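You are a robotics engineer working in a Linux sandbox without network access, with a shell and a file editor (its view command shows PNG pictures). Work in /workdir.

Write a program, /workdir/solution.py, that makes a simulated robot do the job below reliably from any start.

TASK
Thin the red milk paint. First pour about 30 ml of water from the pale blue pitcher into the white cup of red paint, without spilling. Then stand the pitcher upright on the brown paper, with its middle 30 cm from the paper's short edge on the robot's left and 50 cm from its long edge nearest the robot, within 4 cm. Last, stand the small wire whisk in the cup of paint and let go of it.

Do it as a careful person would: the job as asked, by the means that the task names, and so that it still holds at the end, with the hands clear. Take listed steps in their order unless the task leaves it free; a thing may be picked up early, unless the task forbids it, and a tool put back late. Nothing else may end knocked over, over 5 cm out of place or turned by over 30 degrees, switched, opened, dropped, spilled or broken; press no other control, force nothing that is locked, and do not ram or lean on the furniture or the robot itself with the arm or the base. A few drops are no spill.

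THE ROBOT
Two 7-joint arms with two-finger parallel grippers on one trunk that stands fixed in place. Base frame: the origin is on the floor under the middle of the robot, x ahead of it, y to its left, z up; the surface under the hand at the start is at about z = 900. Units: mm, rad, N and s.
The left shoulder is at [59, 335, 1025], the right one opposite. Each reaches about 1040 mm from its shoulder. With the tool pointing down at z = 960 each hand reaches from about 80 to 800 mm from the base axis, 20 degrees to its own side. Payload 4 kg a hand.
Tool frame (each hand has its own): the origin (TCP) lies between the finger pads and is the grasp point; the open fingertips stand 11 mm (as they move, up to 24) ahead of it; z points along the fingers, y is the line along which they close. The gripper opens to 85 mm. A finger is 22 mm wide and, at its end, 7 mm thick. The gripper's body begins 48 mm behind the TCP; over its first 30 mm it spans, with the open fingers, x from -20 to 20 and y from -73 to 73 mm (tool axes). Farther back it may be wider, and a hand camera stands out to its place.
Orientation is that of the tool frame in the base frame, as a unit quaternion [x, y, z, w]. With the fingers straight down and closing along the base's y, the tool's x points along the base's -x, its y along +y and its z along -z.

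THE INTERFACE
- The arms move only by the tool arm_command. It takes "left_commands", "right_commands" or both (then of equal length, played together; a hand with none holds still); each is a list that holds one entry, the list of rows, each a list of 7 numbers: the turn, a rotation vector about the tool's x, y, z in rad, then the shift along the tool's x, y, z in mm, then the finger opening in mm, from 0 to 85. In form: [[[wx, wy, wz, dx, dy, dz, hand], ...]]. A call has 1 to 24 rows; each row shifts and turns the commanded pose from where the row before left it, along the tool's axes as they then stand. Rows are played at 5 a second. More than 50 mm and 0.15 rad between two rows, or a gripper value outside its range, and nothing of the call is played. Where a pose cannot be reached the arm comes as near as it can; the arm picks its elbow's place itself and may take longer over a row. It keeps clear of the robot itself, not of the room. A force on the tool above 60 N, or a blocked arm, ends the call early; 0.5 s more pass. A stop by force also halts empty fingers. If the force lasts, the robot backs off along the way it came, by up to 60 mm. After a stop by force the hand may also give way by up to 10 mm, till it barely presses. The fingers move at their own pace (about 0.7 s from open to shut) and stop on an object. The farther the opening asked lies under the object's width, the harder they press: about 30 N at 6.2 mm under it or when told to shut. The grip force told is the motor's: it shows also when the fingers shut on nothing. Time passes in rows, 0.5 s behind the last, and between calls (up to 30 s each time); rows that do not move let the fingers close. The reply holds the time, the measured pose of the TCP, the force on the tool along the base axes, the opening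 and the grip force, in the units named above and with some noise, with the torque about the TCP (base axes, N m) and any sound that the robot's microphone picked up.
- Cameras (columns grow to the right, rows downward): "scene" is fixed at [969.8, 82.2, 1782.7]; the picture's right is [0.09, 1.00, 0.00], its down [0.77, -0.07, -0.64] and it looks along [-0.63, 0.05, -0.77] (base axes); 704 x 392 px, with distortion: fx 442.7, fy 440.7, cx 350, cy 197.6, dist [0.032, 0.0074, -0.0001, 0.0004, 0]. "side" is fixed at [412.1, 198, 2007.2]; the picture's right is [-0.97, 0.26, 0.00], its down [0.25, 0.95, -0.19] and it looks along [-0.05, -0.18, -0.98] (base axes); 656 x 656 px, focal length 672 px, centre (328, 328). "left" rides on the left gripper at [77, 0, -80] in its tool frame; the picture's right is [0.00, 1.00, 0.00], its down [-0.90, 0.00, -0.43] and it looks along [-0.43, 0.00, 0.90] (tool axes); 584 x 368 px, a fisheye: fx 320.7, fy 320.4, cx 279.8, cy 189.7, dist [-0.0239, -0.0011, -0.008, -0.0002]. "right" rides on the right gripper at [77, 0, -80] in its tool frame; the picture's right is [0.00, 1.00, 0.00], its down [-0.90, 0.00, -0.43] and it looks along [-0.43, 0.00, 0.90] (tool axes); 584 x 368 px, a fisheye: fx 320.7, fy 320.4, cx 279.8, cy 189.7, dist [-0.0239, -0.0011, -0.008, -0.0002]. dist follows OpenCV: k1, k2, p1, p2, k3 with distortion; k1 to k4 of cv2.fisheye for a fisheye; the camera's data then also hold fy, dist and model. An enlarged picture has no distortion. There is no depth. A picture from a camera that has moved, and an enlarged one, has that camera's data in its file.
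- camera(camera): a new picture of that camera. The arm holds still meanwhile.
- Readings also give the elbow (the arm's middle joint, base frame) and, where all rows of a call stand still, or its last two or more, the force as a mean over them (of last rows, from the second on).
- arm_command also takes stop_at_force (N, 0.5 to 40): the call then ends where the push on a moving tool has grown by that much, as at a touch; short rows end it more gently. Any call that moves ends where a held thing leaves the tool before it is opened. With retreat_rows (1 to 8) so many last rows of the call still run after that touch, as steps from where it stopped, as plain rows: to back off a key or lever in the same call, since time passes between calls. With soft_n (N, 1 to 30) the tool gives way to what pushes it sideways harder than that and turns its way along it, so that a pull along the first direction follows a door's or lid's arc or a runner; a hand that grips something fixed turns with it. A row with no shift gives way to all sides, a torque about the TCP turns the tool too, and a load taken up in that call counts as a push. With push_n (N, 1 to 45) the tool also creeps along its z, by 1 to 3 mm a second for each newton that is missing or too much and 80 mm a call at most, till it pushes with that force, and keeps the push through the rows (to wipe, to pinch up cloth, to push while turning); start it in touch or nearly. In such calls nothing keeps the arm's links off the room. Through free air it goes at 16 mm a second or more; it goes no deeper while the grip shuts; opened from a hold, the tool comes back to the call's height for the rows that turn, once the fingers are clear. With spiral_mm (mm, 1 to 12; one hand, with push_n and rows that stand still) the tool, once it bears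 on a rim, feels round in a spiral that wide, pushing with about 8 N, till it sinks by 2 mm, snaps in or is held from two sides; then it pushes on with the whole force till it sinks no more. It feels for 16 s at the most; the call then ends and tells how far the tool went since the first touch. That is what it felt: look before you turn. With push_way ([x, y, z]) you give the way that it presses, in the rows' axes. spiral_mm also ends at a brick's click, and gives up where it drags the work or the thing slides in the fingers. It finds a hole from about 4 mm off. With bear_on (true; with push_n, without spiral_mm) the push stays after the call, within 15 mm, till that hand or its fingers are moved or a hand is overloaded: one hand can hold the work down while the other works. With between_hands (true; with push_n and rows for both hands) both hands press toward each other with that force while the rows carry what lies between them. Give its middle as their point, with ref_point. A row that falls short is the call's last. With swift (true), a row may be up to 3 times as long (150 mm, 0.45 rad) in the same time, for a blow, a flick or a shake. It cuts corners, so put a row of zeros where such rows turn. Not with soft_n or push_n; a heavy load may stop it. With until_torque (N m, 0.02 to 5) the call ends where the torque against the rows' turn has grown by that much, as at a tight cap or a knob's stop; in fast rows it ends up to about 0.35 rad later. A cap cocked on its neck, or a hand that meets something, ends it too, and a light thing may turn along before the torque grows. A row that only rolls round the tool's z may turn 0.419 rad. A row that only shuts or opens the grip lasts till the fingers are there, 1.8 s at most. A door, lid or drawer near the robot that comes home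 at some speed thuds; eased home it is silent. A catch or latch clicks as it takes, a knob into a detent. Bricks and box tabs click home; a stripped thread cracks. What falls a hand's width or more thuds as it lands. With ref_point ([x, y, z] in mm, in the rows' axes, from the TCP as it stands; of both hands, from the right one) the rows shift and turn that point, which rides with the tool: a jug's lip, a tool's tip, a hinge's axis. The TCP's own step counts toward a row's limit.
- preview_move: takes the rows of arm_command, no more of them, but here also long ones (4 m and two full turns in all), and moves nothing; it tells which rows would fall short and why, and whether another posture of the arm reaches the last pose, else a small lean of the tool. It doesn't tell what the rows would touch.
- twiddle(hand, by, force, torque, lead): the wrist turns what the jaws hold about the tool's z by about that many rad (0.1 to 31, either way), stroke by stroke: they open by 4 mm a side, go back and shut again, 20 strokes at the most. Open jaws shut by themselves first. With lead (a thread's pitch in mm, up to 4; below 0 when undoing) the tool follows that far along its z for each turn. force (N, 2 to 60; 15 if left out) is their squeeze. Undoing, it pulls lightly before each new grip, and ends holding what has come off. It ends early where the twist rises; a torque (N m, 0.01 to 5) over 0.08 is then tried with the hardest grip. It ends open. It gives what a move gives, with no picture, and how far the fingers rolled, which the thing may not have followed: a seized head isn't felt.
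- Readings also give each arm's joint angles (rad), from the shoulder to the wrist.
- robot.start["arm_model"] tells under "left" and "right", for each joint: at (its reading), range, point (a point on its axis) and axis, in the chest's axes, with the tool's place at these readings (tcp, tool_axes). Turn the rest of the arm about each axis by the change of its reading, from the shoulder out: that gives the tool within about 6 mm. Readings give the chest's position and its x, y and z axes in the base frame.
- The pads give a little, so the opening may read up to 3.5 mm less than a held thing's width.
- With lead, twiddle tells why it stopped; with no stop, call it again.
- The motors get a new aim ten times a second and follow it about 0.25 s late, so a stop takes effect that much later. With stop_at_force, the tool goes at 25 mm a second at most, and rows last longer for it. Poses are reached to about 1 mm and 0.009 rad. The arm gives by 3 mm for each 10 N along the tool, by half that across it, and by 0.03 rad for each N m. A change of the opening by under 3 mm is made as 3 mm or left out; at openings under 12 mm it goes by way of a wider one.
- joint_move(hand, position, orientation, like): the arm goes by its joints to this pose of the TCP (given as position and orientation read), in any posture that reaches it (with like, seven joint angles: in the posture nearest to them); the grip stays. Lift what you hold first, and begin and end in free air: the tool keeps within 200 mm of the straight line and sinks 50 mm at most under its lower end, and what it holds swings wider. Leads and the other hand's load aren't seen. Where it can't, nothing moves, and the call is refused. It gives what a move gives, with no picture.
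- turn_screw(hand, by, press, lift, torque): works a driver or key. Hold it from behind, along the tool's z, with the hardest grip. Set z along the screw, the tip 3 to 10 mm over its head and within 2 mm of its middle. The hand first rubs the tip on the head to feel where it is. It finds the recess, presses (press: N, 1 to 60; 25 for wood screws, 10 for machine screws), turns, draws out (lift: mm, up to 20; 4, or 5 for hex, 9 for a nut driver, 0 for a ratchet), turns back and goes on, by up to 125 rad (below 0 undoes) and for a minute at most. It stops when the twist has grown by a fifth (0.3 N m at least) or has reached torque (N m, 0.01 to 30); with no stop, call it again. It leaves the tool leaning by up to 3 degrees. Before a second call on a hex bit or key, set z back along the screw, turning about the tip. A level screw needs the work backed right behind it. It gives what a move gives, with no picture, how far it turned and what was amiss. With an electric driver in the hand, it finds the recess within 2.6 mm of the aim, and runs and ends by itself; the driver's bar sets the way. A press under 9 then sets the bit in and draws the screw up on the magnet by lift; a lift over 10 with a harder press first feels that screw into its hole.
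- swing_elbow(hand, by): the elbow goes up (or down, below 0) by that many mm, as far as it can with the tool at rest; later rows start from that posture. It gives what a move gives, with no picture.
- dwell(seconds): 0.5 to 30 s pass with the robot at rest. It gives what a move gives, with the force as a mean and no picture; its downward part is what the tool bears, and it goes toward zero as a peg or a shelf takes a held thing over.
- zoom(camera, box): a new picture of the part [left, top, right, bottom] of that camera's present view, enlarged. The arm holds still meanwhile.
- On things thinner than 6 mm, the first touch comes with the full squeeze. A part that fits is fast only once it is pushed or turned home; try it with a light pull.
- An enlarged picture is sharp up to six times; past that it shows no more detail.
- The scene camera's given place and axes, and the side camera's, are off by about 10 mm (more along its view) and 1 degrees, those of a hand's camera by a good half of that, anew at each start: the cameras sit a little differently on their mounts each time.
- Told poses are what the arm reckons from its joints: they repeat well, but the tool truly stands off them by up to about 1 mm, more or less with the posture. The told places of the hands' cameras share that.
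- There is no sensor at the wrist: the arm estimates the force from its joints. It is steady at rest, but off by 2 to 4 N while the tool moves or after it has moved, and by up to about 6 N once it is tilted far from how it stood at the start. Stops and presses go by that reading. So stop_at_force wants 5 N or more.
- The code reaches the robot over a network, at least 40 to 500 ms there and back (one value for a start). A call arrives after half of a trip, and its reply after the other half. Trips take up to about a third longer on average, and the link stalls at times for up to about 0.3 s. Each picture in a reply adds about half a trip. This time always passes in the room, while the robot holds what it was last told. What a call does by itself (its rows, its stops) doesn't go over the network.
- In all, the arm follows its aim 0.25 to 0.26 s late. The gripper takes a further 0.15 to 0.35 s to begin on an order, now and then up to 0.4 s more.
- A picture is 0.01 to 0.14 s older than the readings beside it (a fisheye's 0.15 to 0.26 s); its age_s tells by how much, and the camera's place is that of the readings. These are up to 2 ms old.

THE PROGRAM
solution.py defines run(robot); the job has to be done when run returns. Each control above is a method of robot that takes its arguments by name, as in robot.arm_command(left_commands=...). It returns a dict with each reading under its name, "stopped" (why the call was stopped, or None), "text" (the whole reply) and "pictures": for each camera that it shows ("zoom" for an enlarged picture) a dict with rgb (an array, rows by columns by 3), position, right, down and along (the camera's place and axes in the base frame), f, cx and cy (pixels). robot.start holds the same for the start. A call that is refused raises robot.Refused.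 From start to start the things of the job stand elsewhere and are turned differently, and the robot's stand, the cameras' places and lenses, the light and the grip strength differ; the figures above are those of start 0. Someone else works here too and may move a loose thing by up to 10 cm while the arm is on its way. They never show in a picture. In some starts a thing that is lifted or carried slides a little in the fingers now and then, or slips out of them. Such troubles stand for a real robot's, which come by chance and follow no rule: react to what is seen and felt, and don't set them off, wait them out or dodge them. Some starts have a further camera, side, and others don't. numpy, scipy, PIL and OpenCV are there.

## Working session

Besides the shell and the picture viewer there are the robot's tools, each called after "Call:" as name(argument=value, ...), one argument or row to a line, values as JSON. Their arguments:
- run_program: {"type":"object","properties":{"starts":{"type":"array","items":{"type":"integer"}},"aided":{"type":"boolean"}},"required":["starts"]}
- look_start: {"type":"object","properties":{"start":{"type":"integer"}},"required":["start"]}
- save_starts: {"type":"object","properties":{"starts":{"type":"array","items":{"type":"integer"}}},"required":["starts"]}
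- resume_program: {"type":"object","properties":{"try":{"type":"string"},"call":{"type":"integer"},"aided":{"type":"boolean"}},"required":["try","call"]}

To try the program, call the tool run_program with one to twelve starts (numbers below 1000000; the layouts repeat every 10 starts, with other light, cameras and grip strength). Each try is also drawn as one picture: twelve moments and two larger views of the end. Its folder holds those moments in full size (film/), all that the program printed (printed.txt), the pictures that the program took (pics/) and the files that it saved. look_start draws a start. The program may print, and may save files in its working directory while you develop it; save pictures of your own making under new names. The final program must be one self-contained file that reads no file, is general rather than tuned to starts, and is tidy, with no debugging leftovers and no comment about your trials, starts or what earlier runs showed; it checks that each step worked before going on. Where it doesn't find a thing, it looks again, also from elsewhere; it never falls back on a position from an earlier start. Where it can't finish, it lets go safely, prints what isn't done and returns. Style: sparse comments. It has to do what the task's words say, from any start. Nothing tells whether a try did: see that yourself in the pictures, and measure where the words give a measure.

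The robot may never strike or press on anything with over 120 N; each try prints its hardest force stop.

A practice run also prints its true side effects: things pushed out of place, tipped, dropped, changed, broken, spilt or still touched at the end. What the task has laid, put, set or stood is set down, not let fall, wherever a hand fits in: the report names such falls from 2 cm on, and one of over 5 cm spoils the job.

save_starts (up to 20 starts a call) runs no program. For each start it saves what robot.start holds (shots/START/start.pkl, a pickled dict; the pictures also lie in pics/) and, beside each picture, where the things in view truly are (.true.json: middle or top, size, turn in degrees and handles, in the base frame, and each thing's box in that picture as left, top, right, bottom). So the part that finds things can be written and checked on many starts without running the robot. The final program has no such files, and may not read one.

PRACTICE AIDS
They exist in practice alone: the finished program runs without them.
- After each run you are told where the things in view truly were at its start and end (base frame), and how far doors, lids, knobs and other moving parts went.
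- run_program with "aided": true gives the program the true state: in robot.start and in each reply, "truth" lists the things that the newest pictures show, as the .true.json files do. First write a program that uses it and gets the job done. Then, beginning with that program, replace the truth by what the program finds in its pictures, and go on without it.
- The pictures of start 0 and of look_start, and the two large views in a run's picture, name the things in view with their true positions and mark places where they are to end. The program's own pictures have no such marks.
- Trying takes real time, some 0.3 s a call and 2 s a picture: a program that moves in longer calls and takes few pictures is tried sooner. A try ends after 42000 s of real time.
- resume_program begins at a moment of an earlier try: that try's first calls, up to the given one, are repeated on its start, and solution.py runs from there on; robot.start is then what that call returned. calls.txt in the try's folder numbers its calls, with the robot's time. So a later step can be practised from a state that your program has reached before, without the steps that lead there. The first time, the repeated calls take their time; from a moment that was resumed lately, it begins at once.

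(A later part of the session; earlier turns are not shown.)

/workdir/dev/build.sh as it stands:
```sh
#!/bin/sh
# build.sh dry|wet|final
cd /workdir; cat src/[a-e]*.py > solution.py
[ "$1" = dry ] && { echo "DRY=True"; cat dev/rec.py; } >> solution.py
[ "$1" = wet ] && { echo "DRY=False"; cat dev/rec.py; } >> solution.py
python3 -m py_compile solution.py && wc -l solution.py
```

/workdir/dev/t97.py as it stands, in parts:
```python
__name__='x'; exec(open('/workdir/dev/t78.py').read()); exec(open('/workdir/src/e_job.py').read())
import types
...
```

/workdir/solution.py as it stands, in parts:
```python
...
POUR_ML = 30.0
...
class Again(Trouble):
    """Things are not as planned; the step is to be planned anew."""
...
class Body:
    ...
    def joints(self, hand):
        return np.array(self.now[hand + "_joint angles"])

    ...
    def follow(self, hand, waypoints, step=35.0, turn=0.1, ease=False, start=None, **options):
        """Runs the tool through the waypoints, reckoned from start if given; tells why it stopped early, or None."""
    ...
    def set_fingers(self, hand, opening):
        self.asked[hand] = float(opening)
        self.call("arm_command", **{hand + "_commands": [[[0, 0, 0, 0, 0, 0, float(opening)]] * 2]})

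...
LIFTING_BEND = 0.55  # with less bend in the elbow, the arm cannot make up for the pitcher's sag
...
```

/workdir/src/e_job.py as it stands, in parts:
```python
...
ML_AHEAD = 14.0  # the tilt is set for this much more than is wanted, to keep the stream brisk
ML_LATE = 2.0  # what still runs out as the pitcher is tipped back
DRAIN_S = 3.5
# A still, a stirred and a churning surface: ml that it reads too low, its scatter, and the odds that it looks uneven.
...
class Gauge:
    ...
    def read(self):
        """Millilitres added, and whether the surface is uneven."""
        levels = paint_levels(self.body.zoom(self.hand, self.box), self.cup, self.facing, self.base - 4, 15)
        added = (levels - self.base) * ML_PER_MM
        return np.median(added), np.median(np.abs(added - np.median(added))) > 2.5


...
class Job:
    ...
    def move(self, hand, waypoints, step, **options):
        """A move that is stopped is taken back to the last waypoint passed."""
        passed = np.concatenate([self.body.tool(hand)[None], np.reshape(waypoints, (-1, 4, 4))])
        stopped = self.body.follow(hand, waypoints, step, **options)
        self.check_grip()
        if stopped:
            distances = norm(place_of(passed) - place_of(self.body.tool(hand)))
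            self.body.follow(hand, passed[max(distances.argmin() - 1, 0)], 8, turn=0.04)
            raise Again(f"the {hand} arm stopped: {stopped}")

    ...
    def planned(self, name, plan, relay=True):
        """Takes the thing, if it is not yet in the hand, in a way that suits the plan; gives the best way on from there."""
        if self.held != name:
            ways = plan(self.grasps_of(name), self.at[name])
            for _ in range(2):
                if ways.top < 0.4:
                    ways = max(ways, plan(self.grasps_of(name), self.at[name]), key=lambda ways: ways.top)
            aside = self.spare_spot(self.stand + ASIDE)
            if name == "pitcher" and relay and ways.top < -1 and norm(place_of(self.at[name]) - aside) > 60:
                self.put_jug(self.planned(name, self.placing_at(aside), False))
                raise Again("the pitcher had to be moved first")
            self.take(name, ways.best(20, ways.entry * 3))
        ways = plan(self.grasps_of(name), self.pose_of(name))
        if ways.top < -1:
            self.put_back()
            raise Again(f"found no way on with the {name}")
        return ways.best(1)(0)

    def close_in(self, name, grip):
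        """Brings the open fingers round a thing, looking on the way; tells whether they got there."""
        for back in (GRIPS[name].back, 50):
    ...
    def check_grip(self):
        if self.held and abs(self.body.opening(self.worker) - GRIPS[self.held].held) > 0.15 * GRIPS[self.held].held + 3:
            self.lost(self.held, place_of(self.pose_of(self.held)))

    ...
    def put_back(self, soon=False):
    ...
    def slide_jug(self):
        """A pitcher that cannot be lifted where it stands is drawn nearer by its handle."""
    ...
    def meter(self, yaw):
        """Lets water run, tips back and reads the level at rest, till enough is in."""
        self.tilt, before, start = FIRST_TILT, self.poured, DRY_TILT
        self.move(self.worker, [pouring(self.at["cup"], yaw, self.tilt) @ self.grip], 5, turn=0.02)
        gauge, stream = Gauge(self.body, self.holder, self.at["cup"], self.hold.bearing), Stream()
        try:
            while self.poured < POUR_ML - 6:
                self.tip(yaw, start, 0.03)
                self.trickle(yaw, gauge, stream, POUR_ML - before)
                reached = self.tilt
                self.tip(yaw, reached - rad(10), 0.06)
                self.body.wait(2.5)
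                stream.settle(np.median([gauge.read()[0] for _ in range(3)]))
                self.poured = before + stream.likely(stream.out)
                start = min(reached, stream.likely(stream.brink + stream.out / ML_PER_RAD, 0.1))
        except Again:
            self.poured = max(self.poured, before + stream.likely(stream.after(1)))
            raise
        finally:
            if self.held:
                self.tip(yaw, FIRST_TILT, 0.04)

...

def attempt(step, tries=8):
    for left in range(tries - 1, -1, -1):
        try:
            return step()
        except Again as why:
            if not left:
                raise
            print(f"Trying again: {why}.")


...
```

```bash
cd /workdir && cat src/d_plan.py
```

```text
# ---------------------------------------------------------------- planning

BALLS = {
    "pitcher": np.array([[0, 0, 66, 65], [0, 0, 110, 50], [48, 0, 131, 15], [65, 0, 142, 7]]
                        + [[*p, 26] for p in np.r_[ring(33, 26)[::6], ring(42, 48)[::6]]]
                        + [[*p, 10] for p in ring(46, 136)[::5]] + [[*p, 11] for p in JUG_HANDLE]),
    "cup": np.array([[*p, 24] for p in np.r_[ring(38, 55)[::4], ring(28, 22)[::8]]]),
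    "whisk": np.array([[-38, 0, 0, 7], [-12, 0, 0, 7], [14, 0, 0, 7], [40, 0, 0, 7], [72, 0, 0, 12], [104, 0, 0, 17.0]])}
Grip = collections.namedtuple("Grip", "open held back")
GRIPS = {"pitcher": Grip(85, 60, 80), "whisk": Grip(25, 10, 110)}
CARRY_HEIGHT = 18.0
LIFTING_BEND = 0.55  # with less bend in the elbow, the arm cannot make up for the pitcher's sag
JUG_CENTRE = np.array([0, 0, 55.0])
FIRST_TILT, DRY_TILT, MOST_TILT = rad([38, 57, 78])
TILTS = np.linspace(FIRST_TILT, MOST_TILT, 5)


def angles_of(T):
    """Heading and downward tilt of a pose's x."""
    return np.arctan2(-T[..., 0, 1], T[..., 1, 1]), np.arctan2(-T[..., 2, 0], T[..., 2, 2])


def jug_grip(side, lean):
    """The tool in the pitcher's frame: one finger in the neck, the other behind the handle."""
    down = np.array([[0, side, 0], [side, 0, 0], [0, 0, -1.0]]).T
    return pose([-76.5, 0, 117], about("y", rad(15)) @ down @ about("y", lean))


def pinch(place, side, lean):
    """The tool in a thing's frame: from above, with a finger on each side of its handle."""
    return pose(place, about("y", -lean) @ np.diag([side, -side, -1.0]))


def pouring(cup, yaw, tilt):
    """The pitcher's pose at a tilt, with its lip toward the cup's middle and its belly clear of the rim."""
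    yaw, tilt = np.broadcast_arrays(yaw, tilt)
    back = np.interp(np.degrees(tilt), [30, 45, 60], [42, 19, 13])
    high = np.interp(np.degrees(tilt), [30, 45, 60, 75], [165, 133, 108, 102])
    R = about("z", yaw) @ about("y", tilt)
    return pose(place_of(cup) - heading(yaw) * back[..., None] + high[..., None] * UP - R @ JUG_LIP, R)


def pressing(cup, bearing, pitch):
    """The tool that comes from this bearing and lays its open fingers on the cup's rim."""
    R = about("z", bearing + np.pi) @ about("y", pitch) @ np.array([[0, 0, 1], [0, -1, 0], [1, 0, 0.0]]).T
    return pose(place_of(cup) + CUP_RIM * UP + 24 * heading(bearing) + R @ [11, 0, -2], R)


def whisk_in_cup(cup, bearing, roll, above=0.0):
    """The whisk with its wires on the cup's bottom and its handle on the rim, or on its way there."""
    R = about("z", bearing + np.pi) @ about("y", rad(41 if above else 37.5)) @ about("x", roll)
    return pose(place_of(cup) + (20.5 + above) * UP - max(26 - above / 3, 0) * heading(bearing) - R @ WHISK_HEAD, R)


class Room:
    """Distances to whatever stands on the table, from a map of heights and from balls."""
    CELL = 10.0
    LOW = np.array([60.0, -700.0, TABLE])
    SHAPE = (92, 150, 30)

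    def __init__(self, heights):
        self.balls, self.radii = np.array([[0, 0, -9e3]]), np.zeros(1)
        solid = np.arange(self.SHAPE[2]) * self.CELL <= np.broadcast_to(heights, self.SHAPE[:2])[..., None]
        self.field = ndimage.distance_transform_edt(~solid).astype(np.float32) * self.CELL

    @classmethod
    def floor(cls):
        return cls.LOW + np.stack(np.meshgrid(*map(np.arange, cls.SHAPE[:2]), 0, indexing="ij"), -1)[:, :, 0] * cls.CELL

    def beside(self, balls, radii):
        room = copy.copy(self)
        room.balls, room.radii = np.r_[self.balls, balls], np.r_[self.radii, radii]
        return room

    def including(self, name, T):
        return self.beside(carry(T, BALLS[name][:, :3]), BALLS[name][:, 3])

    def gap(self, points, radii):
        at = (points - self.LOW) / self.CELL
        inside = np.clip(at, 0, np.array(self.SHAPE) - 1)
        distance = ndimage.map_coordinates(self.field, np.moveaxis(inside, -1, 0), order=1)
        standing = (np.hypot(distance, norm(at - inside) * self.CELL) - radii).min(-1)
        return np.minimum(standing, gap_between(points, radii, self.balls, self.radii))

    def gap_of(self, name, T):
        return self.gap(carry(T, BALLS[name][:, :3]), BALLS[name][:, 3])


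class Ways(dict):
    """Ways to do a step, as arrays with one entry for each way. Ease below 0 is unfit, 1 is ample."""
    __getattr__ = dict.__getitem__

    def __call__(self, index):
        return Ways({key: value[index] for key, value in self.items()})

    @property
    def merit(self):
        return np.sqrt(np.maximum(self.ease, 0)) - self.cost

    @property
    def top(self):
        return self.merit[self.ease > 0].max(initial=-2)

    def best(self, count, kind=None):
        """The best that are fit; only one of each kind, if kinds are given."""
        order = np.argsort(-self.merit)
        order = order[self.ease[order] > 0]
        if kind is not None:
            order = order[np.sort(np.unique(np.round(kind[order]), axis=0, return_index=True)[1])]
        return self(order[:count])

    def times(self, options):
        """Each of these ways with each of the options."""
        i, j = combinations(np.arange(len(self.ease)), np.arange(len(options.ease)))
        a, b = self(i), options(j)
        return Ways({**a, **b}, ease=np.minimum(a.ease, b.ease), cost=a.cost + b.cost)


def combinations(*lists):
    return [grid.ravel() for grid in np.meshgrid(*lists, indexing="ij")]


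def ease_of(arm, q, room, opening, fingers=True):
    """How well a posture keeps off joint limits, full stretch and obstacles."""
    balls = arm.balls(q, opening)
    keep = np.ones(len(BALL_RADII), bool)
    keep[:3], keep[FINGERS] = False, fingers
    return np.min([(arm.slack(q) - 0.08) / 0.25, (np.abs(q[:, 3]) - 0.2) / 0.4, (arm.own_gap(balls) - 25) / 50,
                   (room.gap(balls[:, keep], BALL_RADII[keep]) - 8) / 30, np.ones(len(q))], 0)


def track(arm, q, ease, paths, room, opening, fingers=True):
    """Follows tool paths (ways x steps) as the arm would; gives the postures and each way's least ease."""
    postures, q, ease = np.zeros(paths.shape[:2] + (7,)), q.copy(), ease.copy()
    for step in range(paths.shape[1]):
        live = np.flatnonzero(ease > 0)
        if len(live):
            new, reached = arm.solve(paths[live, step], q[live], 4)
            reached &= np.abs(new - q[live]).max(1) < 0.9
            ease[live] = np.minimum(ease[live], np.where(reached, ease_of(arm, new, room, opening, fingers), -1))
            q[live] = new
        postures[:, step] = q
    return postures, ease


def approaches(arm, near, work, ready, cost, room, opening, tries=60):
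    """Ways to the work poses: by the joints to an entry posture, then straight to ready and on to the work."""
    q, i = arm.postures(work, near, tries)
    work, ready, low = work[i], ready[i], np.arange(len(i)) % 3 == 2
    inward = unit((arm.shoulder - place_of(ready)) * [1, 1, 0])
    entry = shifted(ready, np.where(low[:, None], 5 * UP + 25 * inward, 50 * UP + 30 * inward))
    paths = np.concatenate([work[None], blend(work, ready, 3), blend(ready, entry, 1)]).swapaxes(0, 1)
    postures, ease = track(arm, q, np.ones(len(q)), paths, room, opening, False)
    return Ways(index=i, q=q, entry=postures[:, -1], approach=postures, ready=ready, ease=ease, cost=cost[i] + 0.1 * low)


def grasps(arm, near, name, T, room, misses=0):
    if name == "pitcher":
        side, lean = combinations([1, -1], rad([0, -13, 13, -19, 19]))
        grips, cost = np.array(list(map(jug_grip, side, lean))), (lean / rad(22)) ** 4
    else:
        side, lean, roll = combinations([1, -1], rad([0, 20, -18]), rad([0, -15, 15]))
        along = (-27, -35, -18)[misses % 3]
        grips = pose(R=about("x", roll)) @ [pinch([along, 0, 17 + 15 * abs(r)], s, l) for s, l, r in zip(side, lean, roll)]
        cost = 1.2 * lean ** 2 + 0.2 * (lean < 0) + 2 * np.abs(roll)
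    ways = approaches(arm, near, T @ grips, T @ grips @ pose([0, 0, -GRIPS[name].back]), cost, room, GRIPS[name].open)
    ways["grip"] = grips[ways.index]
    if name == "pitcher":
        ways["ease"] = np.minimum(ways.ease, (ways.q[:, 3] - LIFTING_BEND) / 0.2)
    return ways.best(110, np.c_[ways.index, ways.q[:, [0, 2, 4]] * 3])


def holds(arm, near, cup, room):
    bearing, pitch = combinations(rad(np.arange(0, 360, 10.0)), rad([8, 16]))
    work = pressing(cup, bearing, pitch)
    ways = approaches(arm, near, work, shifted(work, 70 * UP + 50 * heading(bearing)), 4 * pitch ** 2, room, 85, 10)
    ways.update(bearing=bearing[ways.index], pitch=pitch[ways.index])
    return ways.best(90, np.c_[ways.index, ways.q[:, 4] > 0, ways.q[:, 2] > 0])


def jug_routes(start, ends, swing, bow, room, steps=14):
    """Pitcher paths that turn by swing and bow sideways; between their ends they are upright and as low as can be."""
    t = np.arange(steps + 1) / steps
    (yaw, first), (_, last) = angles_of(start), angles_of(ends)
    leaving, arriving = ramp(t, 0.55, 0.2), ramp(t, 0.45, 0.8)
    R = about("z", yaw + np.outer(swing, np.minimum(t / 0.9, 1))) @ about("y", first * leaving + np.outer(last, arriving))
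    a, b = carry(start, JUG_CENTRE[None]), carry(ends, JUG_CENTRE[None])
    places = a + (b - a) * t[:, None] + np.cross(UP, unit(b - a)) * np.outer(bow, np.sin(np.pi * t))[..., None]
    low = TABLE + CARRY_HEIGHT + JUG_CENTRE[2]
    places[..., 2] = low + np.maximum(a[..., 2] - low, 0) * leaving + np.maximum(b[..., 2] - low, 0) * arriving
    paths = pose(places - R @ JUG_CENTRE, R)
    lifts = np.array([0, 15, 30, 45, 60.0])
    clear = [room.gap_of("pitcher", shifted(paths, lift * UP)) > 12 for lift in lifts[:-1]]
    lift = lifts[np.argmax(clear + [np.ones_like(clear[0])], 0)]
    lift[:, [0, -1]] *= np.c_[first + 0 * last, last] < rad(20)
    lift[:, 1:-1] = ndimage.maximum_filter1d(lift, 3, axis=1)[:, 1:-1]
    paths = shifted(paths, lift[..., None] * UP)
    return Ways(path=paths, swing=swing, ease=np.minimum(room.gap_of("pitcher", paths[:, 1:-1]).min(1) / 10, 1),
                cost=lift.mean(1) / 200 + np.abs(bow) / 2000 + np.abs(swing) / 40)


SWINGS, BOWS = combinations(rad(np.arange(-300, 301, 12.0)), [0, -90, 90, -180, 180])


def carried(arm, ways, routes, room, name, back):
    """Each grasp with each route that the arm can follow and then draw back from; in batches, to spare memory."""
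    found = []
    for batch in np.array_split(np.arange(len(ways.ease)), len(ways.ease) // 5 + 1):
        both = ways(batch).times(routes)
        tools = both.path @ both.grip[:, None]
        tools = np.concatenate([tools, tools[:, -1:] @ pose([0, 0, -back])], 1)
        postures, ease = track(arm, both.q, both.ease, tools, room, GRIPS[name].held)
        found.append(Ways(both, postures=postures, ease=ease)(ease > 0))
    return Ways({key: np.concatenate([part[key] for part in found]) for key in found[0]})


def pours(arm, ways, jug, cup, room):
    yaw = angles_of(jug)[0] + SWINGS
    tipping = pouring(cup, yaw[:, None], TILTS)
    routes = jug_routes(jug, tipping[:, 0], SWINGS, BOWS, room.including("cup", cup))
    routes.update(yaw=yaw, path=np.concatenate([routes.path, tipping[:, 1:]], 1),
                  ease=np.minimum(routes.ease, room.gap_of("pitcher", tipping).min(1) / 10))
    return carried(arm, ways, routes.best(200), room.including("cup", cup), "pitcher", 0)


def placings(arm, ways, jug, spot, room):
    turned = about("z", angles_of(jug)[0] + SWINGS)
    ends = pose(spot - turned @ JUG_MIDDLE, turned)
    routes = jug_routes(jug, ends, SWINGS, BOWS, room)
    routes["path"] = np.concatenate([routes.path, ends[:, None]], 1)
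    return carried(arm, ways, routes.best(200), room, "pitcher", 65)


def slides(arm, near, jug, room):
    """Ways to pinch the pitcher's handle and slide it over the table to where it is easily taken."""
    side, lean = combinations([1, -1], rad([-40, -20, 0, 25, 50]))
    grips = np.array([pinch([-90, 0, 135], *option) for option in zip(side, lean)])
    work = jug @ grips
    ways = approaches(arm, near, work, work @ pose([0, 0, -80]), 0.2 * lean ** 2, room.including("pitcher", jug), 50)
    ways["grip"] = grips[ways.index]
    inward = arm.shoulder - place_of(jug)
    length, bearing, swing = combinations([60, 120], np.arctan2(inward[1], inward[0]) + rad([-50, 0, 50]), rad([-60, -30, 0, 30, 60]))
    ends = pose(place_of(jug) + length[:, None] * heading(bearing), axes_of(jug) @ about("z", swing))
    paths = blend(jug, ends, 5).swapaxes(0, 1)
    merits = np.array([grasps(arm, near, "pitcher", end, room).top for end in ends])
    ease = np.minimum(room.gap_of("pitcher", shifted(paths, CARRY_HEIGHT * UP)).min(1) / 4 - 3, 1)
    routes = Ways(path=paths, ease=ease, cost=length / 800 + np.abs(swing) / 8 - merits)
    return carried(arm, ways.best(40, np.c_[ways.index, ways.q[:, [0, 2, 4]] * 1.5]), routes, room, "pitcher", 80)


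def dips(arm, ways, whisk, cup, room):
    bearing, roll = combinations(rad(np.arange(0, 360, 15.0)), rad([0, -25, 25, -50, 50]))
    lifted = shifted(whisk, 130 * UP)
    over, *inside = [whisk_in_cup(cup, bearing, roll, above) for above in (123, 63, 15, 0)]
    paths = np.concatenate([[lifted + 0 * over], blend(lifted, over, 8), inside]).swapaxes(0, 1)
    ease = np.minimum(room.gap_of("whisk", paths[:, :-2]).min(1) / 12, 1)
    routes = Ways(handle=bearing, roll=roll, path=paths, ease=ease, cost=0.15 * roll ** 2)
    return carried(arm, ways.best(24, np.c_[ways.index, ways.q[:, [0, 2, 4]] * 1.5]), routes, room, "whisk", 60)


def handle_clears(handle, bearing):
    return np.abs(wrap(handle - bearing)) > rad(112)


def leaving_room(ways, holder, worker, name, options):
    """Adds to each hold's cost what it takes from the other arm's best way with that thing."""
    balls = holder.balls(ways.q)[:, 3:]
    postures = np.concatenate([options.approach[:, ::2], options.postures], 1)
    path = options.path[:, :-2] if name == "whisk" else options.path
    links = worker.balls(postures.reshape(-1, 7), GRIPS[name].held)[:, 5:].reshape(len(postures), postures.shape[1] * 20, 3)
    thing = carry(path, BALLS[name][:, :3]).reshape(len(path), path.shape[1] * len(BALLS[name]), 3)
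    swept = np.concatenate([links, thing], 1)
    radii = np.r_[np.tile(BALL_RADII[5:] + 8, postures.shape[1]), np.tile(BALLS[name][:, 3], path.shape[1])]
    merits = np.zeros(len(balls))
    for k, own in enumerate(balls):
        ease = np.minimum(options.ease, gap_between(swept, radii, own, BALL_RADII[3:]) / 22)
        if name == "whisk":
            ease[~handle_clears(options.handle, ways.bearing[k])] = -1
        merits[k] = Ways(options, ease=ease).top
    return Ways(ways, leaves=merits, cost=ways.cost + (1 - merits) * (1 if name == "pitcher" else 0.4))
```

```bash
cd /workdir && cat src/a_base.py
```

```text
"""Thin the red paint: pour 30 ml from the pitcher, stand the pitcher on the paper, stand the whisk in the cup."""
import collections
import copy
import time

import cv2
import numpy as np
from scipy import ndimage, optimize, spatial

UP = np.array([0.0, 0.0, 1.0])
TABLE = 900.0
POUR_ML = 30.0
FROM_LEFT, FROM_NEAR = 300.0, 500.0
UNSURVEYED_HEIGHT = 80.0
HANDS = ("left", "right")
OUT_OF_REACH = "out of reach"
rad = np.radians


class Trouble(Exception):
    """A step cannot be done."""


class Again(Trouble):
    """Things are not as planned; the step is to be planned anew."""


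# ---------------------------------------------------------------- geometry (poses are 4 x 4, also stacked)

def unit(v):
    v = np.asarray(v, float)
    return v / (np.linalg.norm(v, axis=-1, keepdims=True) + 1e-12)


def norm(v):
    return np.linalg.norm(v, axis=-1)


def wrap(angle):
    return (angle + np.pi) % (2 * np.pi) - np.pi


def heading(angle):
    angle = np.asarray(angle, float)
    return np.stack([np.cos(angle), np.sin(angle), 0 * angle], -1)


def skew(v):
    x, y, z = np.moveaxis(v, -1, 0)
    o = 0 * x
    return np.stack([o, -z, y, z, o, -x, -y, x, o], -1).reshape(v.shape[:-1] + (3, 3))


def rotation(w):
    w = np.asarray(w, float)
    angle, k = norm(w)[..., None, None], skew(unit(w))
    return np.eye(3) + np.sin(angle) * k + (1 - np.cos(angle)) * k @ k


def rotvec(R):
    v = np.stack([R[..., 2, 1] - R[..., 1, 2], R[..., 0, 2] - R[..., 2, 0], R[..., 1, 0] - R[..., 0, 1]], -1)
    return unit(v) * np.arctan2(norm(v), np.trace(R, axis1=-2, axis2=-1) - 1)[..., None]


def about(axis, angle):
    return rotation(np.multiply.outer(angle, np.eye(3)["xyz".index(axis)]))


def pose(p=(0, 0, 0), R=np.eye(3)):
    p = np.asarray(p, float)
    T = np.zeros(np.broadcast_shapes(p.shape[:-1], R.shape[:-2]) + (4, 4))
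    T[..., :3, :3], T[..., :3, 3], T[..., 3, 3] = R, p, 1
    return T


def place_of(T):
    return T[..., :3, 3]


def axes_of(T):
    return T[..., :3, :3]


def shifted(T, by):
    return pose(place_of(T) + by, axes_of(T))


def carry(T, points):
    return points @ np.swapaxes(axes_of(T), -1, -2) + place_of(T)[..., None, :]


inv = np.linalg.inv


def turn_between(A, B):
    return rotvec(np.swapaxes(axes_of(A), -1, -2) @ axes_of(B))


def blend(A, B, steps):
    """Poses after A up to B, along a new first axis."""
    t = np.arange(1, steps + 1) / steps
    A, B = np.broadcast_arrays(A, B)
    return pose(place_of(A) + np.multiply.outer(t, place_of(B) - place_of(A)),
                axes_of(A) @ rotation(np.multiply.outer(t, turn_between(A, B))))


def quaternion(R):
    m = R + R.T - np.trace(R) * np.eye(3)
    v = np.array([R[2, 1] - R[1, 2], R[0, 2] - R[2, 0], R[1, 0] - R[0, 1]])
    return np.linalg.eigh(np.block([[m, v[:, None]], [v, np.trace(R)]]))[1][:, -1]


def from_quaternion(q):
    q = unit(q)
    k = skew(q[:3])
    return np.eye(3) + 2 * q[3] * k + 2 * k @ k


# ---------------------------------------------------------------- the arms

HAND_BALLS = np.array([[0, 4, 4, 13], [0, -4, 4, 13], [0, 10, -22, 15], [0, -10, -22, 15], [0, 24, -62, 22], [0, -24, -62, 22],
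                       [0, 0, -105, 42], [0, 0, -155, 46], [77, 0, -85, 26], [58, 22, -178, 28], [58, -22, -178, 28]], float)
HAND_SPREAD = np.outer([0.5, -0.5, 0.5, -0.5, 0.34, -0.34, 0, 0, 0, 0, 0], [0, 1, 0])
LINK_BALLS = [(1, 3, t, 50) for t in np.linspace(0, 1, 7)] + [(3, 5, t, 47) for t in np.linspace(0.2, 1, 5)] \
    + [(5, 6, t, 46) for t in (0.35, 0.7)]
BALL_RADII = np.r_[[b[3] for b in LINK_BALLS], HAND_BALLS[:, 3]]
FINGERS = len(LINK_BALLS) + np.arange(4)
TRUNK_RADIUS = 45
CAMERA = pose([77, 0, -80], np.array([[0, 1, 0], unit([-0.9025, 0, -0.4308]), unit([-0.4308, 0, 0.9025])]).T)


class Arm:
    """Kinematics of one arm, for many postures at once."""

    def __init__(self, start, name):
        model = start["arm_model"][name]
        chest = pose(start["chest position"], np.array(start["chest axes"]).T)
        self.at = np.array(model["at"])
        self.low, self.high = np.array(model["range"]).T
        self.points = carry(chest, np.array(model["point"]))
        self.axes = unit(np.array(model["axis"]) @ axes_of(chest).T)
        self.cross = skew(self.axes)
        self.tool = chest @ pose(model["tcp"], from_quaternion(quaternion(np.array(model["tool_axes"]).T)))
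        self.shoulder = self.points[1]
        self.foot = np.linspace(self.shoulder - 180 * UP, self.shoulder, 4)
        self.rng = np.random.default_rng(0)

    def forward(self, q):
        d = (q - self.at)[..., None, None]
        turns = np.eye(3) + np.sin(d) * self.cross + (1 - np.cos(d)) * (self.cross @ self.cross)
        R, t = np.tile(np.eye(3), (len(q), 1, 1)), np.zeros((len(q), 3))
        points, axes = np.empty((2, len(q), 7, 3))
        for i in range(7):
            points[:, i], axes[:, i] = R @ self.points[i] + t, R @ self.axes[i]
            R = R @ turns[:, i]
            t = points[:, i] - R @ self.points[i]
        return pose(t, R) @ self.tool, points, axes

    def solve(self, goal, q, rounds, margin=0.0):
        """Least joint change from q to each goal; also tells which goals were reached."""
        for i in range(rounds + 1):
            T, points, axes = self.forward(q)
            miss = np.c_[(place_of(goal) - place_of(T)) / 300, rotvec(axes_of(goal) @ np.swapaxes(axes_of(T), 1, 2))]
            if i == rounds:
                return q, norm(miss) < 0.008
            miss *= np.minimum(1, 0.5 / (norm(miss) + 1e-9))[:, None]
            J = np.concatenate([np.cross(axes, place_of(T)[:, None] - points) / 300, axes], 2)
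            push = (J @ miss[..., None])[..., 0]
            J[((q <= self.low + margin) & (push < 0)) | ((q >= self.high - margin) & (push > 0))] = 0
            step = J @ np.linalg.solve(np.swapaxes(J, 1, 2) @ J + 0.001 * np.eye(6), miss[..., None])
            q = np.clip(q + step[..., 0], self.low + margin, self.high - margin)

    def postures(self, goals, near, tries):
        """Different postures that reach the goals, with the index of each one's goal."""
        index = np.repeat(np.arange(len(goals)), tries)
        q = self.rng.uniform([-1.6, -0.3, -1.3, 0.5, -2.8, -1.9, -2.9], [2.2, 1.2, 1.3, 2, 2.8, 1.9, 2.9], (len(index), 7))
        q[::tries] = near
        q, reached = self.solve(goals[index], q, 25, 0.07)
        return q[reached], index[reached]

    def slack(self, q):
        return np.minimum(q - self.low, self.high - q).min(-1)

    def balls(self, q, opening=85.0):
        T, points, _ = self.forward(q)
        links = np.stack([points[:, a] * (1 - t) + points[:, b] * t for a, b, t, _ in LINK_BALLS], 1)
        return np.concatenate([links, carry(T, HAND_BALLS[:, :3] + opening * HAND_SPREAD)], 1)

    def own_gap(self, balls):
        """Clearance from the trunk, from the arm's own foot and from its upper arm."""
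        trunk = norm(balls[..., :2]) - BALL_RADII - TRUNK_RADIUS
        outer, radii = balls[:, 11:], BALL_RADII[11:]
        inner = np.concatenate([np.broadcast_to(self.foot, (len(balls), 4, 3)), balls[:, 1:4]], 1)
        return np.minimum(trunk.min(1), (norm(outer[:, :, None] - inner[:, None]).min(2) - radii - 50).min(1))


def gap_between(balls, radii, others, other_radii):
    gaps = spatial.distance.cdist(others, balls.reshape(-1, 3))
    gaps -= other_radii[:, None]
    return (gaps.min(0).reshape(balls.shape[:-1]) - radii).min(-1)


# ---------------------------------------------------------------- the link to the robot

class Body:
    def __init__(self, robot):
        self.robot = robot
        self.now = dict(robot.start)
        self.arms = {hand: Arm(robot.start, hand) for hand in HANDS}
        self.asked = {hand: min(85.0, self.now[hand + "_opening"]) for hand in HANDS}
        self.mount_error = {hand: np.zeros(6) for hand in HANDS}
        self.paper_tints = {hand: [] for hand in HANDS}
        self.frame = np.concatenate([np.outer(np.arange(850, 1400, 50), UP)] + [arm.foot for arm in self.arms.values()])

    def call(self, name, **arguments):
        reply = getattr(self.robot, name)(**arguments)
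        self.now.update(reply)
        return reply

    def tool(self, hand):
        return pose(self.now[hand + "_position"], from_quaternion(self.now[hand + "_orientation"]))

    def joints(self, hand):
        return np.array(self.now[hand + "_joint angles"])

    def balls(self, hand):
        return self.arms[hand].balls(self.joints(hand)[None], self.opening(hand))[0]

    def opening(self, hand):
        return self.now[hand + "_opening"]

    def force(self, hand):
        return np.array(self.now[hand + "_contact_force"])

    def wait(self, seconds):
        return self.call("dwell", seconds=seconds)

    def rows(self, hand, start, path):
        steps = inv(np.concatenate([start[None], path[:-1]])) @ path
        return np.c_[rotvec(axes_of(steps)), place_of(steps), np.full(len(path), self.asked[hand])].tolist()

    def follow(self, hand, waypoints, step=35.0, turn=0.1, ease=False, start=None, **options):
        """Runs the tool through the waypoints, reckoned from start if given; tells why it stopped early, or None."""
        start = self.tool(hand) if start is None else start
        path = paced(np.concatenate([start[None], np.reshape(waypoints, (-1, 4, 4))]), step, turn, ease)
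        for first in range(0, len(path), 24):
            part = path[first:first + 24]
            reply = self.call("arm_command", **{hand + "_commands": [self.rows(hand, start, part)]}, **options)
            if reply["stopped"]:
                return reply["stopped"]
            start = part[-1]
            miss = inv(start) @ self.tool(hand)
            if norm(place_of(miss)) > 14 or norm(rotvec(axes_of(miss))) > 0.08:
                return OUT_OF_REACH
        return None

    def shift(self, hand, by, step, **options):
        return self.follow(hand, [shifted(self.tool(hand), by)], step, **options)

    def set_fingers(self, hand, opening):
        self.asked[hand] = float(opening)
        self.call("arm_command", **{hand + "_commands": [[[0, 0, 0, 0, 0, 0, float(opening)]] * 2]})

    def let_go_at(self, hand, waypoints, opening, back, rise):
        """In one call the hand goes there, opens and draws back, while the other one rises; tells whether all that ran."""
        start, second = self.tool(hand), other(hand)
        rows = self.rows(hand, start, paced(np.concatenate([start[None], waypoints]), 16, 0.04, False))
        rows.append([0, 0, 0, 0, 0, 0, opening])
        leaving = [[0, 0, 0, 0, 0, -back / 4, opening]] * 4 + rows[-1:]
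        waiting = [[0, 0, 0, 0, 0, 0, self.asked[second]]] * len(rows)
        rising = self.rows(second, self.tool(second), blend(self.tool(second), shifted(self.tool(second), rise * UP), 5))
        reply = self.call("arm_command", **{hand + "_commands": [rows + leaving], second + "_commands": [waiting + rising]})
        if self.opening(hand) > opening - 10:
            self.asked[hand] = float(opening)
        return not reply["stopped"] and norm(place_of(inv(waypoints[-1]) @ self.tool(hand)) - [0, 0, -back]) < 8

    def bear_down(self, hand, force):
        """The hand goes on pressing down till it is moved."""
        self.call("arm_command", **{hand + "_commands": [[[0, 0, 0, 0, 0, 0, self.asked[hand]]] * 4]},
                  push_n=float(force), push_way=(-UP @ axes_of(self.tool(hand))).tolist(), bear_on=True)

    def jump(self, hand, q):
        """Goes to a posture by the joints; tells whether it got there."""
        goal = self.arms[hand].forward(q[None])[0][0]
        try:
            reply = self.call("joint_move", hand=hand, position=place_of(goal).tolist(),
                              orientation=quaternion(axes_of(goal)).tolist(), like=q.tolist())
        except self.robot.Refused:
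            return False
        return not reply["stopped"] and norm(place_of(self.tool(hand)) - place_of(goal)) < 10

    def look(self, camera):
        return self.view(camera, self.call("camera", camera=camera)["pictures"][camera])

    def zoom(self, camera, box):
        return self.view(camera, self.call("zoom", camera=camera, box=[int(v) for v in box])["pictures"]["zoom"])

    def view(self, camera, picture):
        return View(picture, camera, self.mount_error[camera], self.tool(camera), self.opening(camera), self.paper_tints[camera])


def paced(waypoints, step, turn, ease):
    """Rows of even length along the waypoints, shorter at each call's ends if eased."""
    A, B = waypoints[:-1], waypoints[1:]
    turns = turn_between(A, B)
    lengths = np.maximum(norm(place_of(B) - place_of(A)) / step, norm(turns) / turn) + 1e-9
    marks = np.r_[0, np.cumsum(lengths)]
    count = int(np.ceil(marks[-1]))
    while True:
        k = np.arange(count)
        to_end = np.minimum(np.minimum(k % 24, 23 - k % 24), count - 1 - k)
        weights = np.minimum(1, (to_end + 1) / 4) if ease else np.ones(count)
        if weights.sum() >= marks[-1]:
            break
        count += 1
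    at = np.cumsum(weights) / weights.sum() * marks[-1]
    i = np.clip(np.searchsorted(marks, at) - 1, 0, len(A) - 1)
    t = ((at - marks[i]) / lengths[i])[:, None]
    return pose(place_of(A)[i] * (1 - t) + place_of(B)[i] * t, axes_of(A)[i] @ rotation(turns[i] * t))


def other(hand):
    return HANDS[1 - HANDS.index(hand)]
```

```bash
cd /workdir && python3 - <<'E'
p='src/e_job.py'; s=open(p).read()
a='''        stopped = self.body.follow(hand, waypoints, step, **options)
        self.check_grip()
'''
b='''        stopped = self.body.follow(hand, waypoints, step, **options)
        if stopped and self.held:
            self.body.set_fingers(self.worker, 0)
        self.check_grip()
'''
assert a in s; s=s.replace(a,b)
a='while self.poured < POUR_ML - 6:'; assert a in s; s=s.replace(a,'while self.poured < POUR_ML - ML_SHORT:')
a='ML_LATE = 2.0  # what still runs out as the pitcher is tipped back\n'; assert a in s
s=s.replace(a,a+'ML_SHORT = 4.5  # a greater lack is topped up\n')
a='def attempt(step, tries=8):'; assert a in s; s=s.replace(a,'def attempt(step, tries=12):')
a='''        if ways.top < -1:
            self.put_back()
            raise Again(f"found no way on with the {name}")
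'''
b='''        if ways.top < -1:
            stretched = abs(self.body.joints(self.worker)[3]) < LIFTING_BEND / 2
            self.put_back()
            if stretched and name == "pitcher":
                self.slide_jug()
            raise Again(f"found no way on with the {name}")
'''
assert a in s; s=s.replace(a,b)
open(p,'w').write(s)
E
sh dev/build.sh final; cp solution.py old/solution_final_g.py; diff old/solution_final_f.py solution.py; python3 -m pyflakes solution.py 2>&1 | head; sed -n 272,284p src/e_job.py; ls runs | tail -5; tail -c 1500 runs/056_start547/printed.txt
```

```text
1725 solution.py
1103a1104
> ML_SHORT = 4.5  # a greater lack is topped up
1216a1218,1219
>         if stopped and self.held:
>             self.body.set_fingers(self.worker, 0)
1379a1383
>             stretched = abs(self.body.joints(self.worker)[3]) < LIFTING_BEND / 2
1380a1385,1386
>             if stretched and name == "pitcher":
>                 self.slide_jug()
1600c1606
<             while self.poured < POUR_ML - 6:
---
>             while self.poured < POUR_ML - ML_SHORT:
1694c1700
< def attempt(step, tries=8):
---
> def attempt(step, tries=12):
python3.13: No module named pyflakes
            self.body.follow(self.holder, [shifted(tool, 8 * UP + 45 * heading(bearing)), shifted(tool, 90 * UP + 70 * heading(bearing))], 10)

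    # ------------------------------------------------------------ taking and carrying

    def grasps_of(self, name):
        hand = self.worker
        if self.held == name:
            return Ways(index=np.zeros(1), q=self.body.joints(hand)[None], grip=self.grip[None], ease=np.ones(1), cost=np.zeros(1))
        return grasps(self.body.arms[hand], self.body.joints(hand), name, self.at[name], self.room(hand, name), self.misses[name])

    def pose_of(self, name):
        return self.body.tool(self.worker) @ inv(self.grip) if self.held == name else self.at[name]

056_start547
056_start548
056_start549
057_start546
058_start547
Trying again: found no way on with the pitcher.
Trying again: found no way on with the pitcher.
Trying again: the pitcher was out of reach.
Trying again: the pitcher slid in the fingers.
Done, with about 24 ml poured.
```

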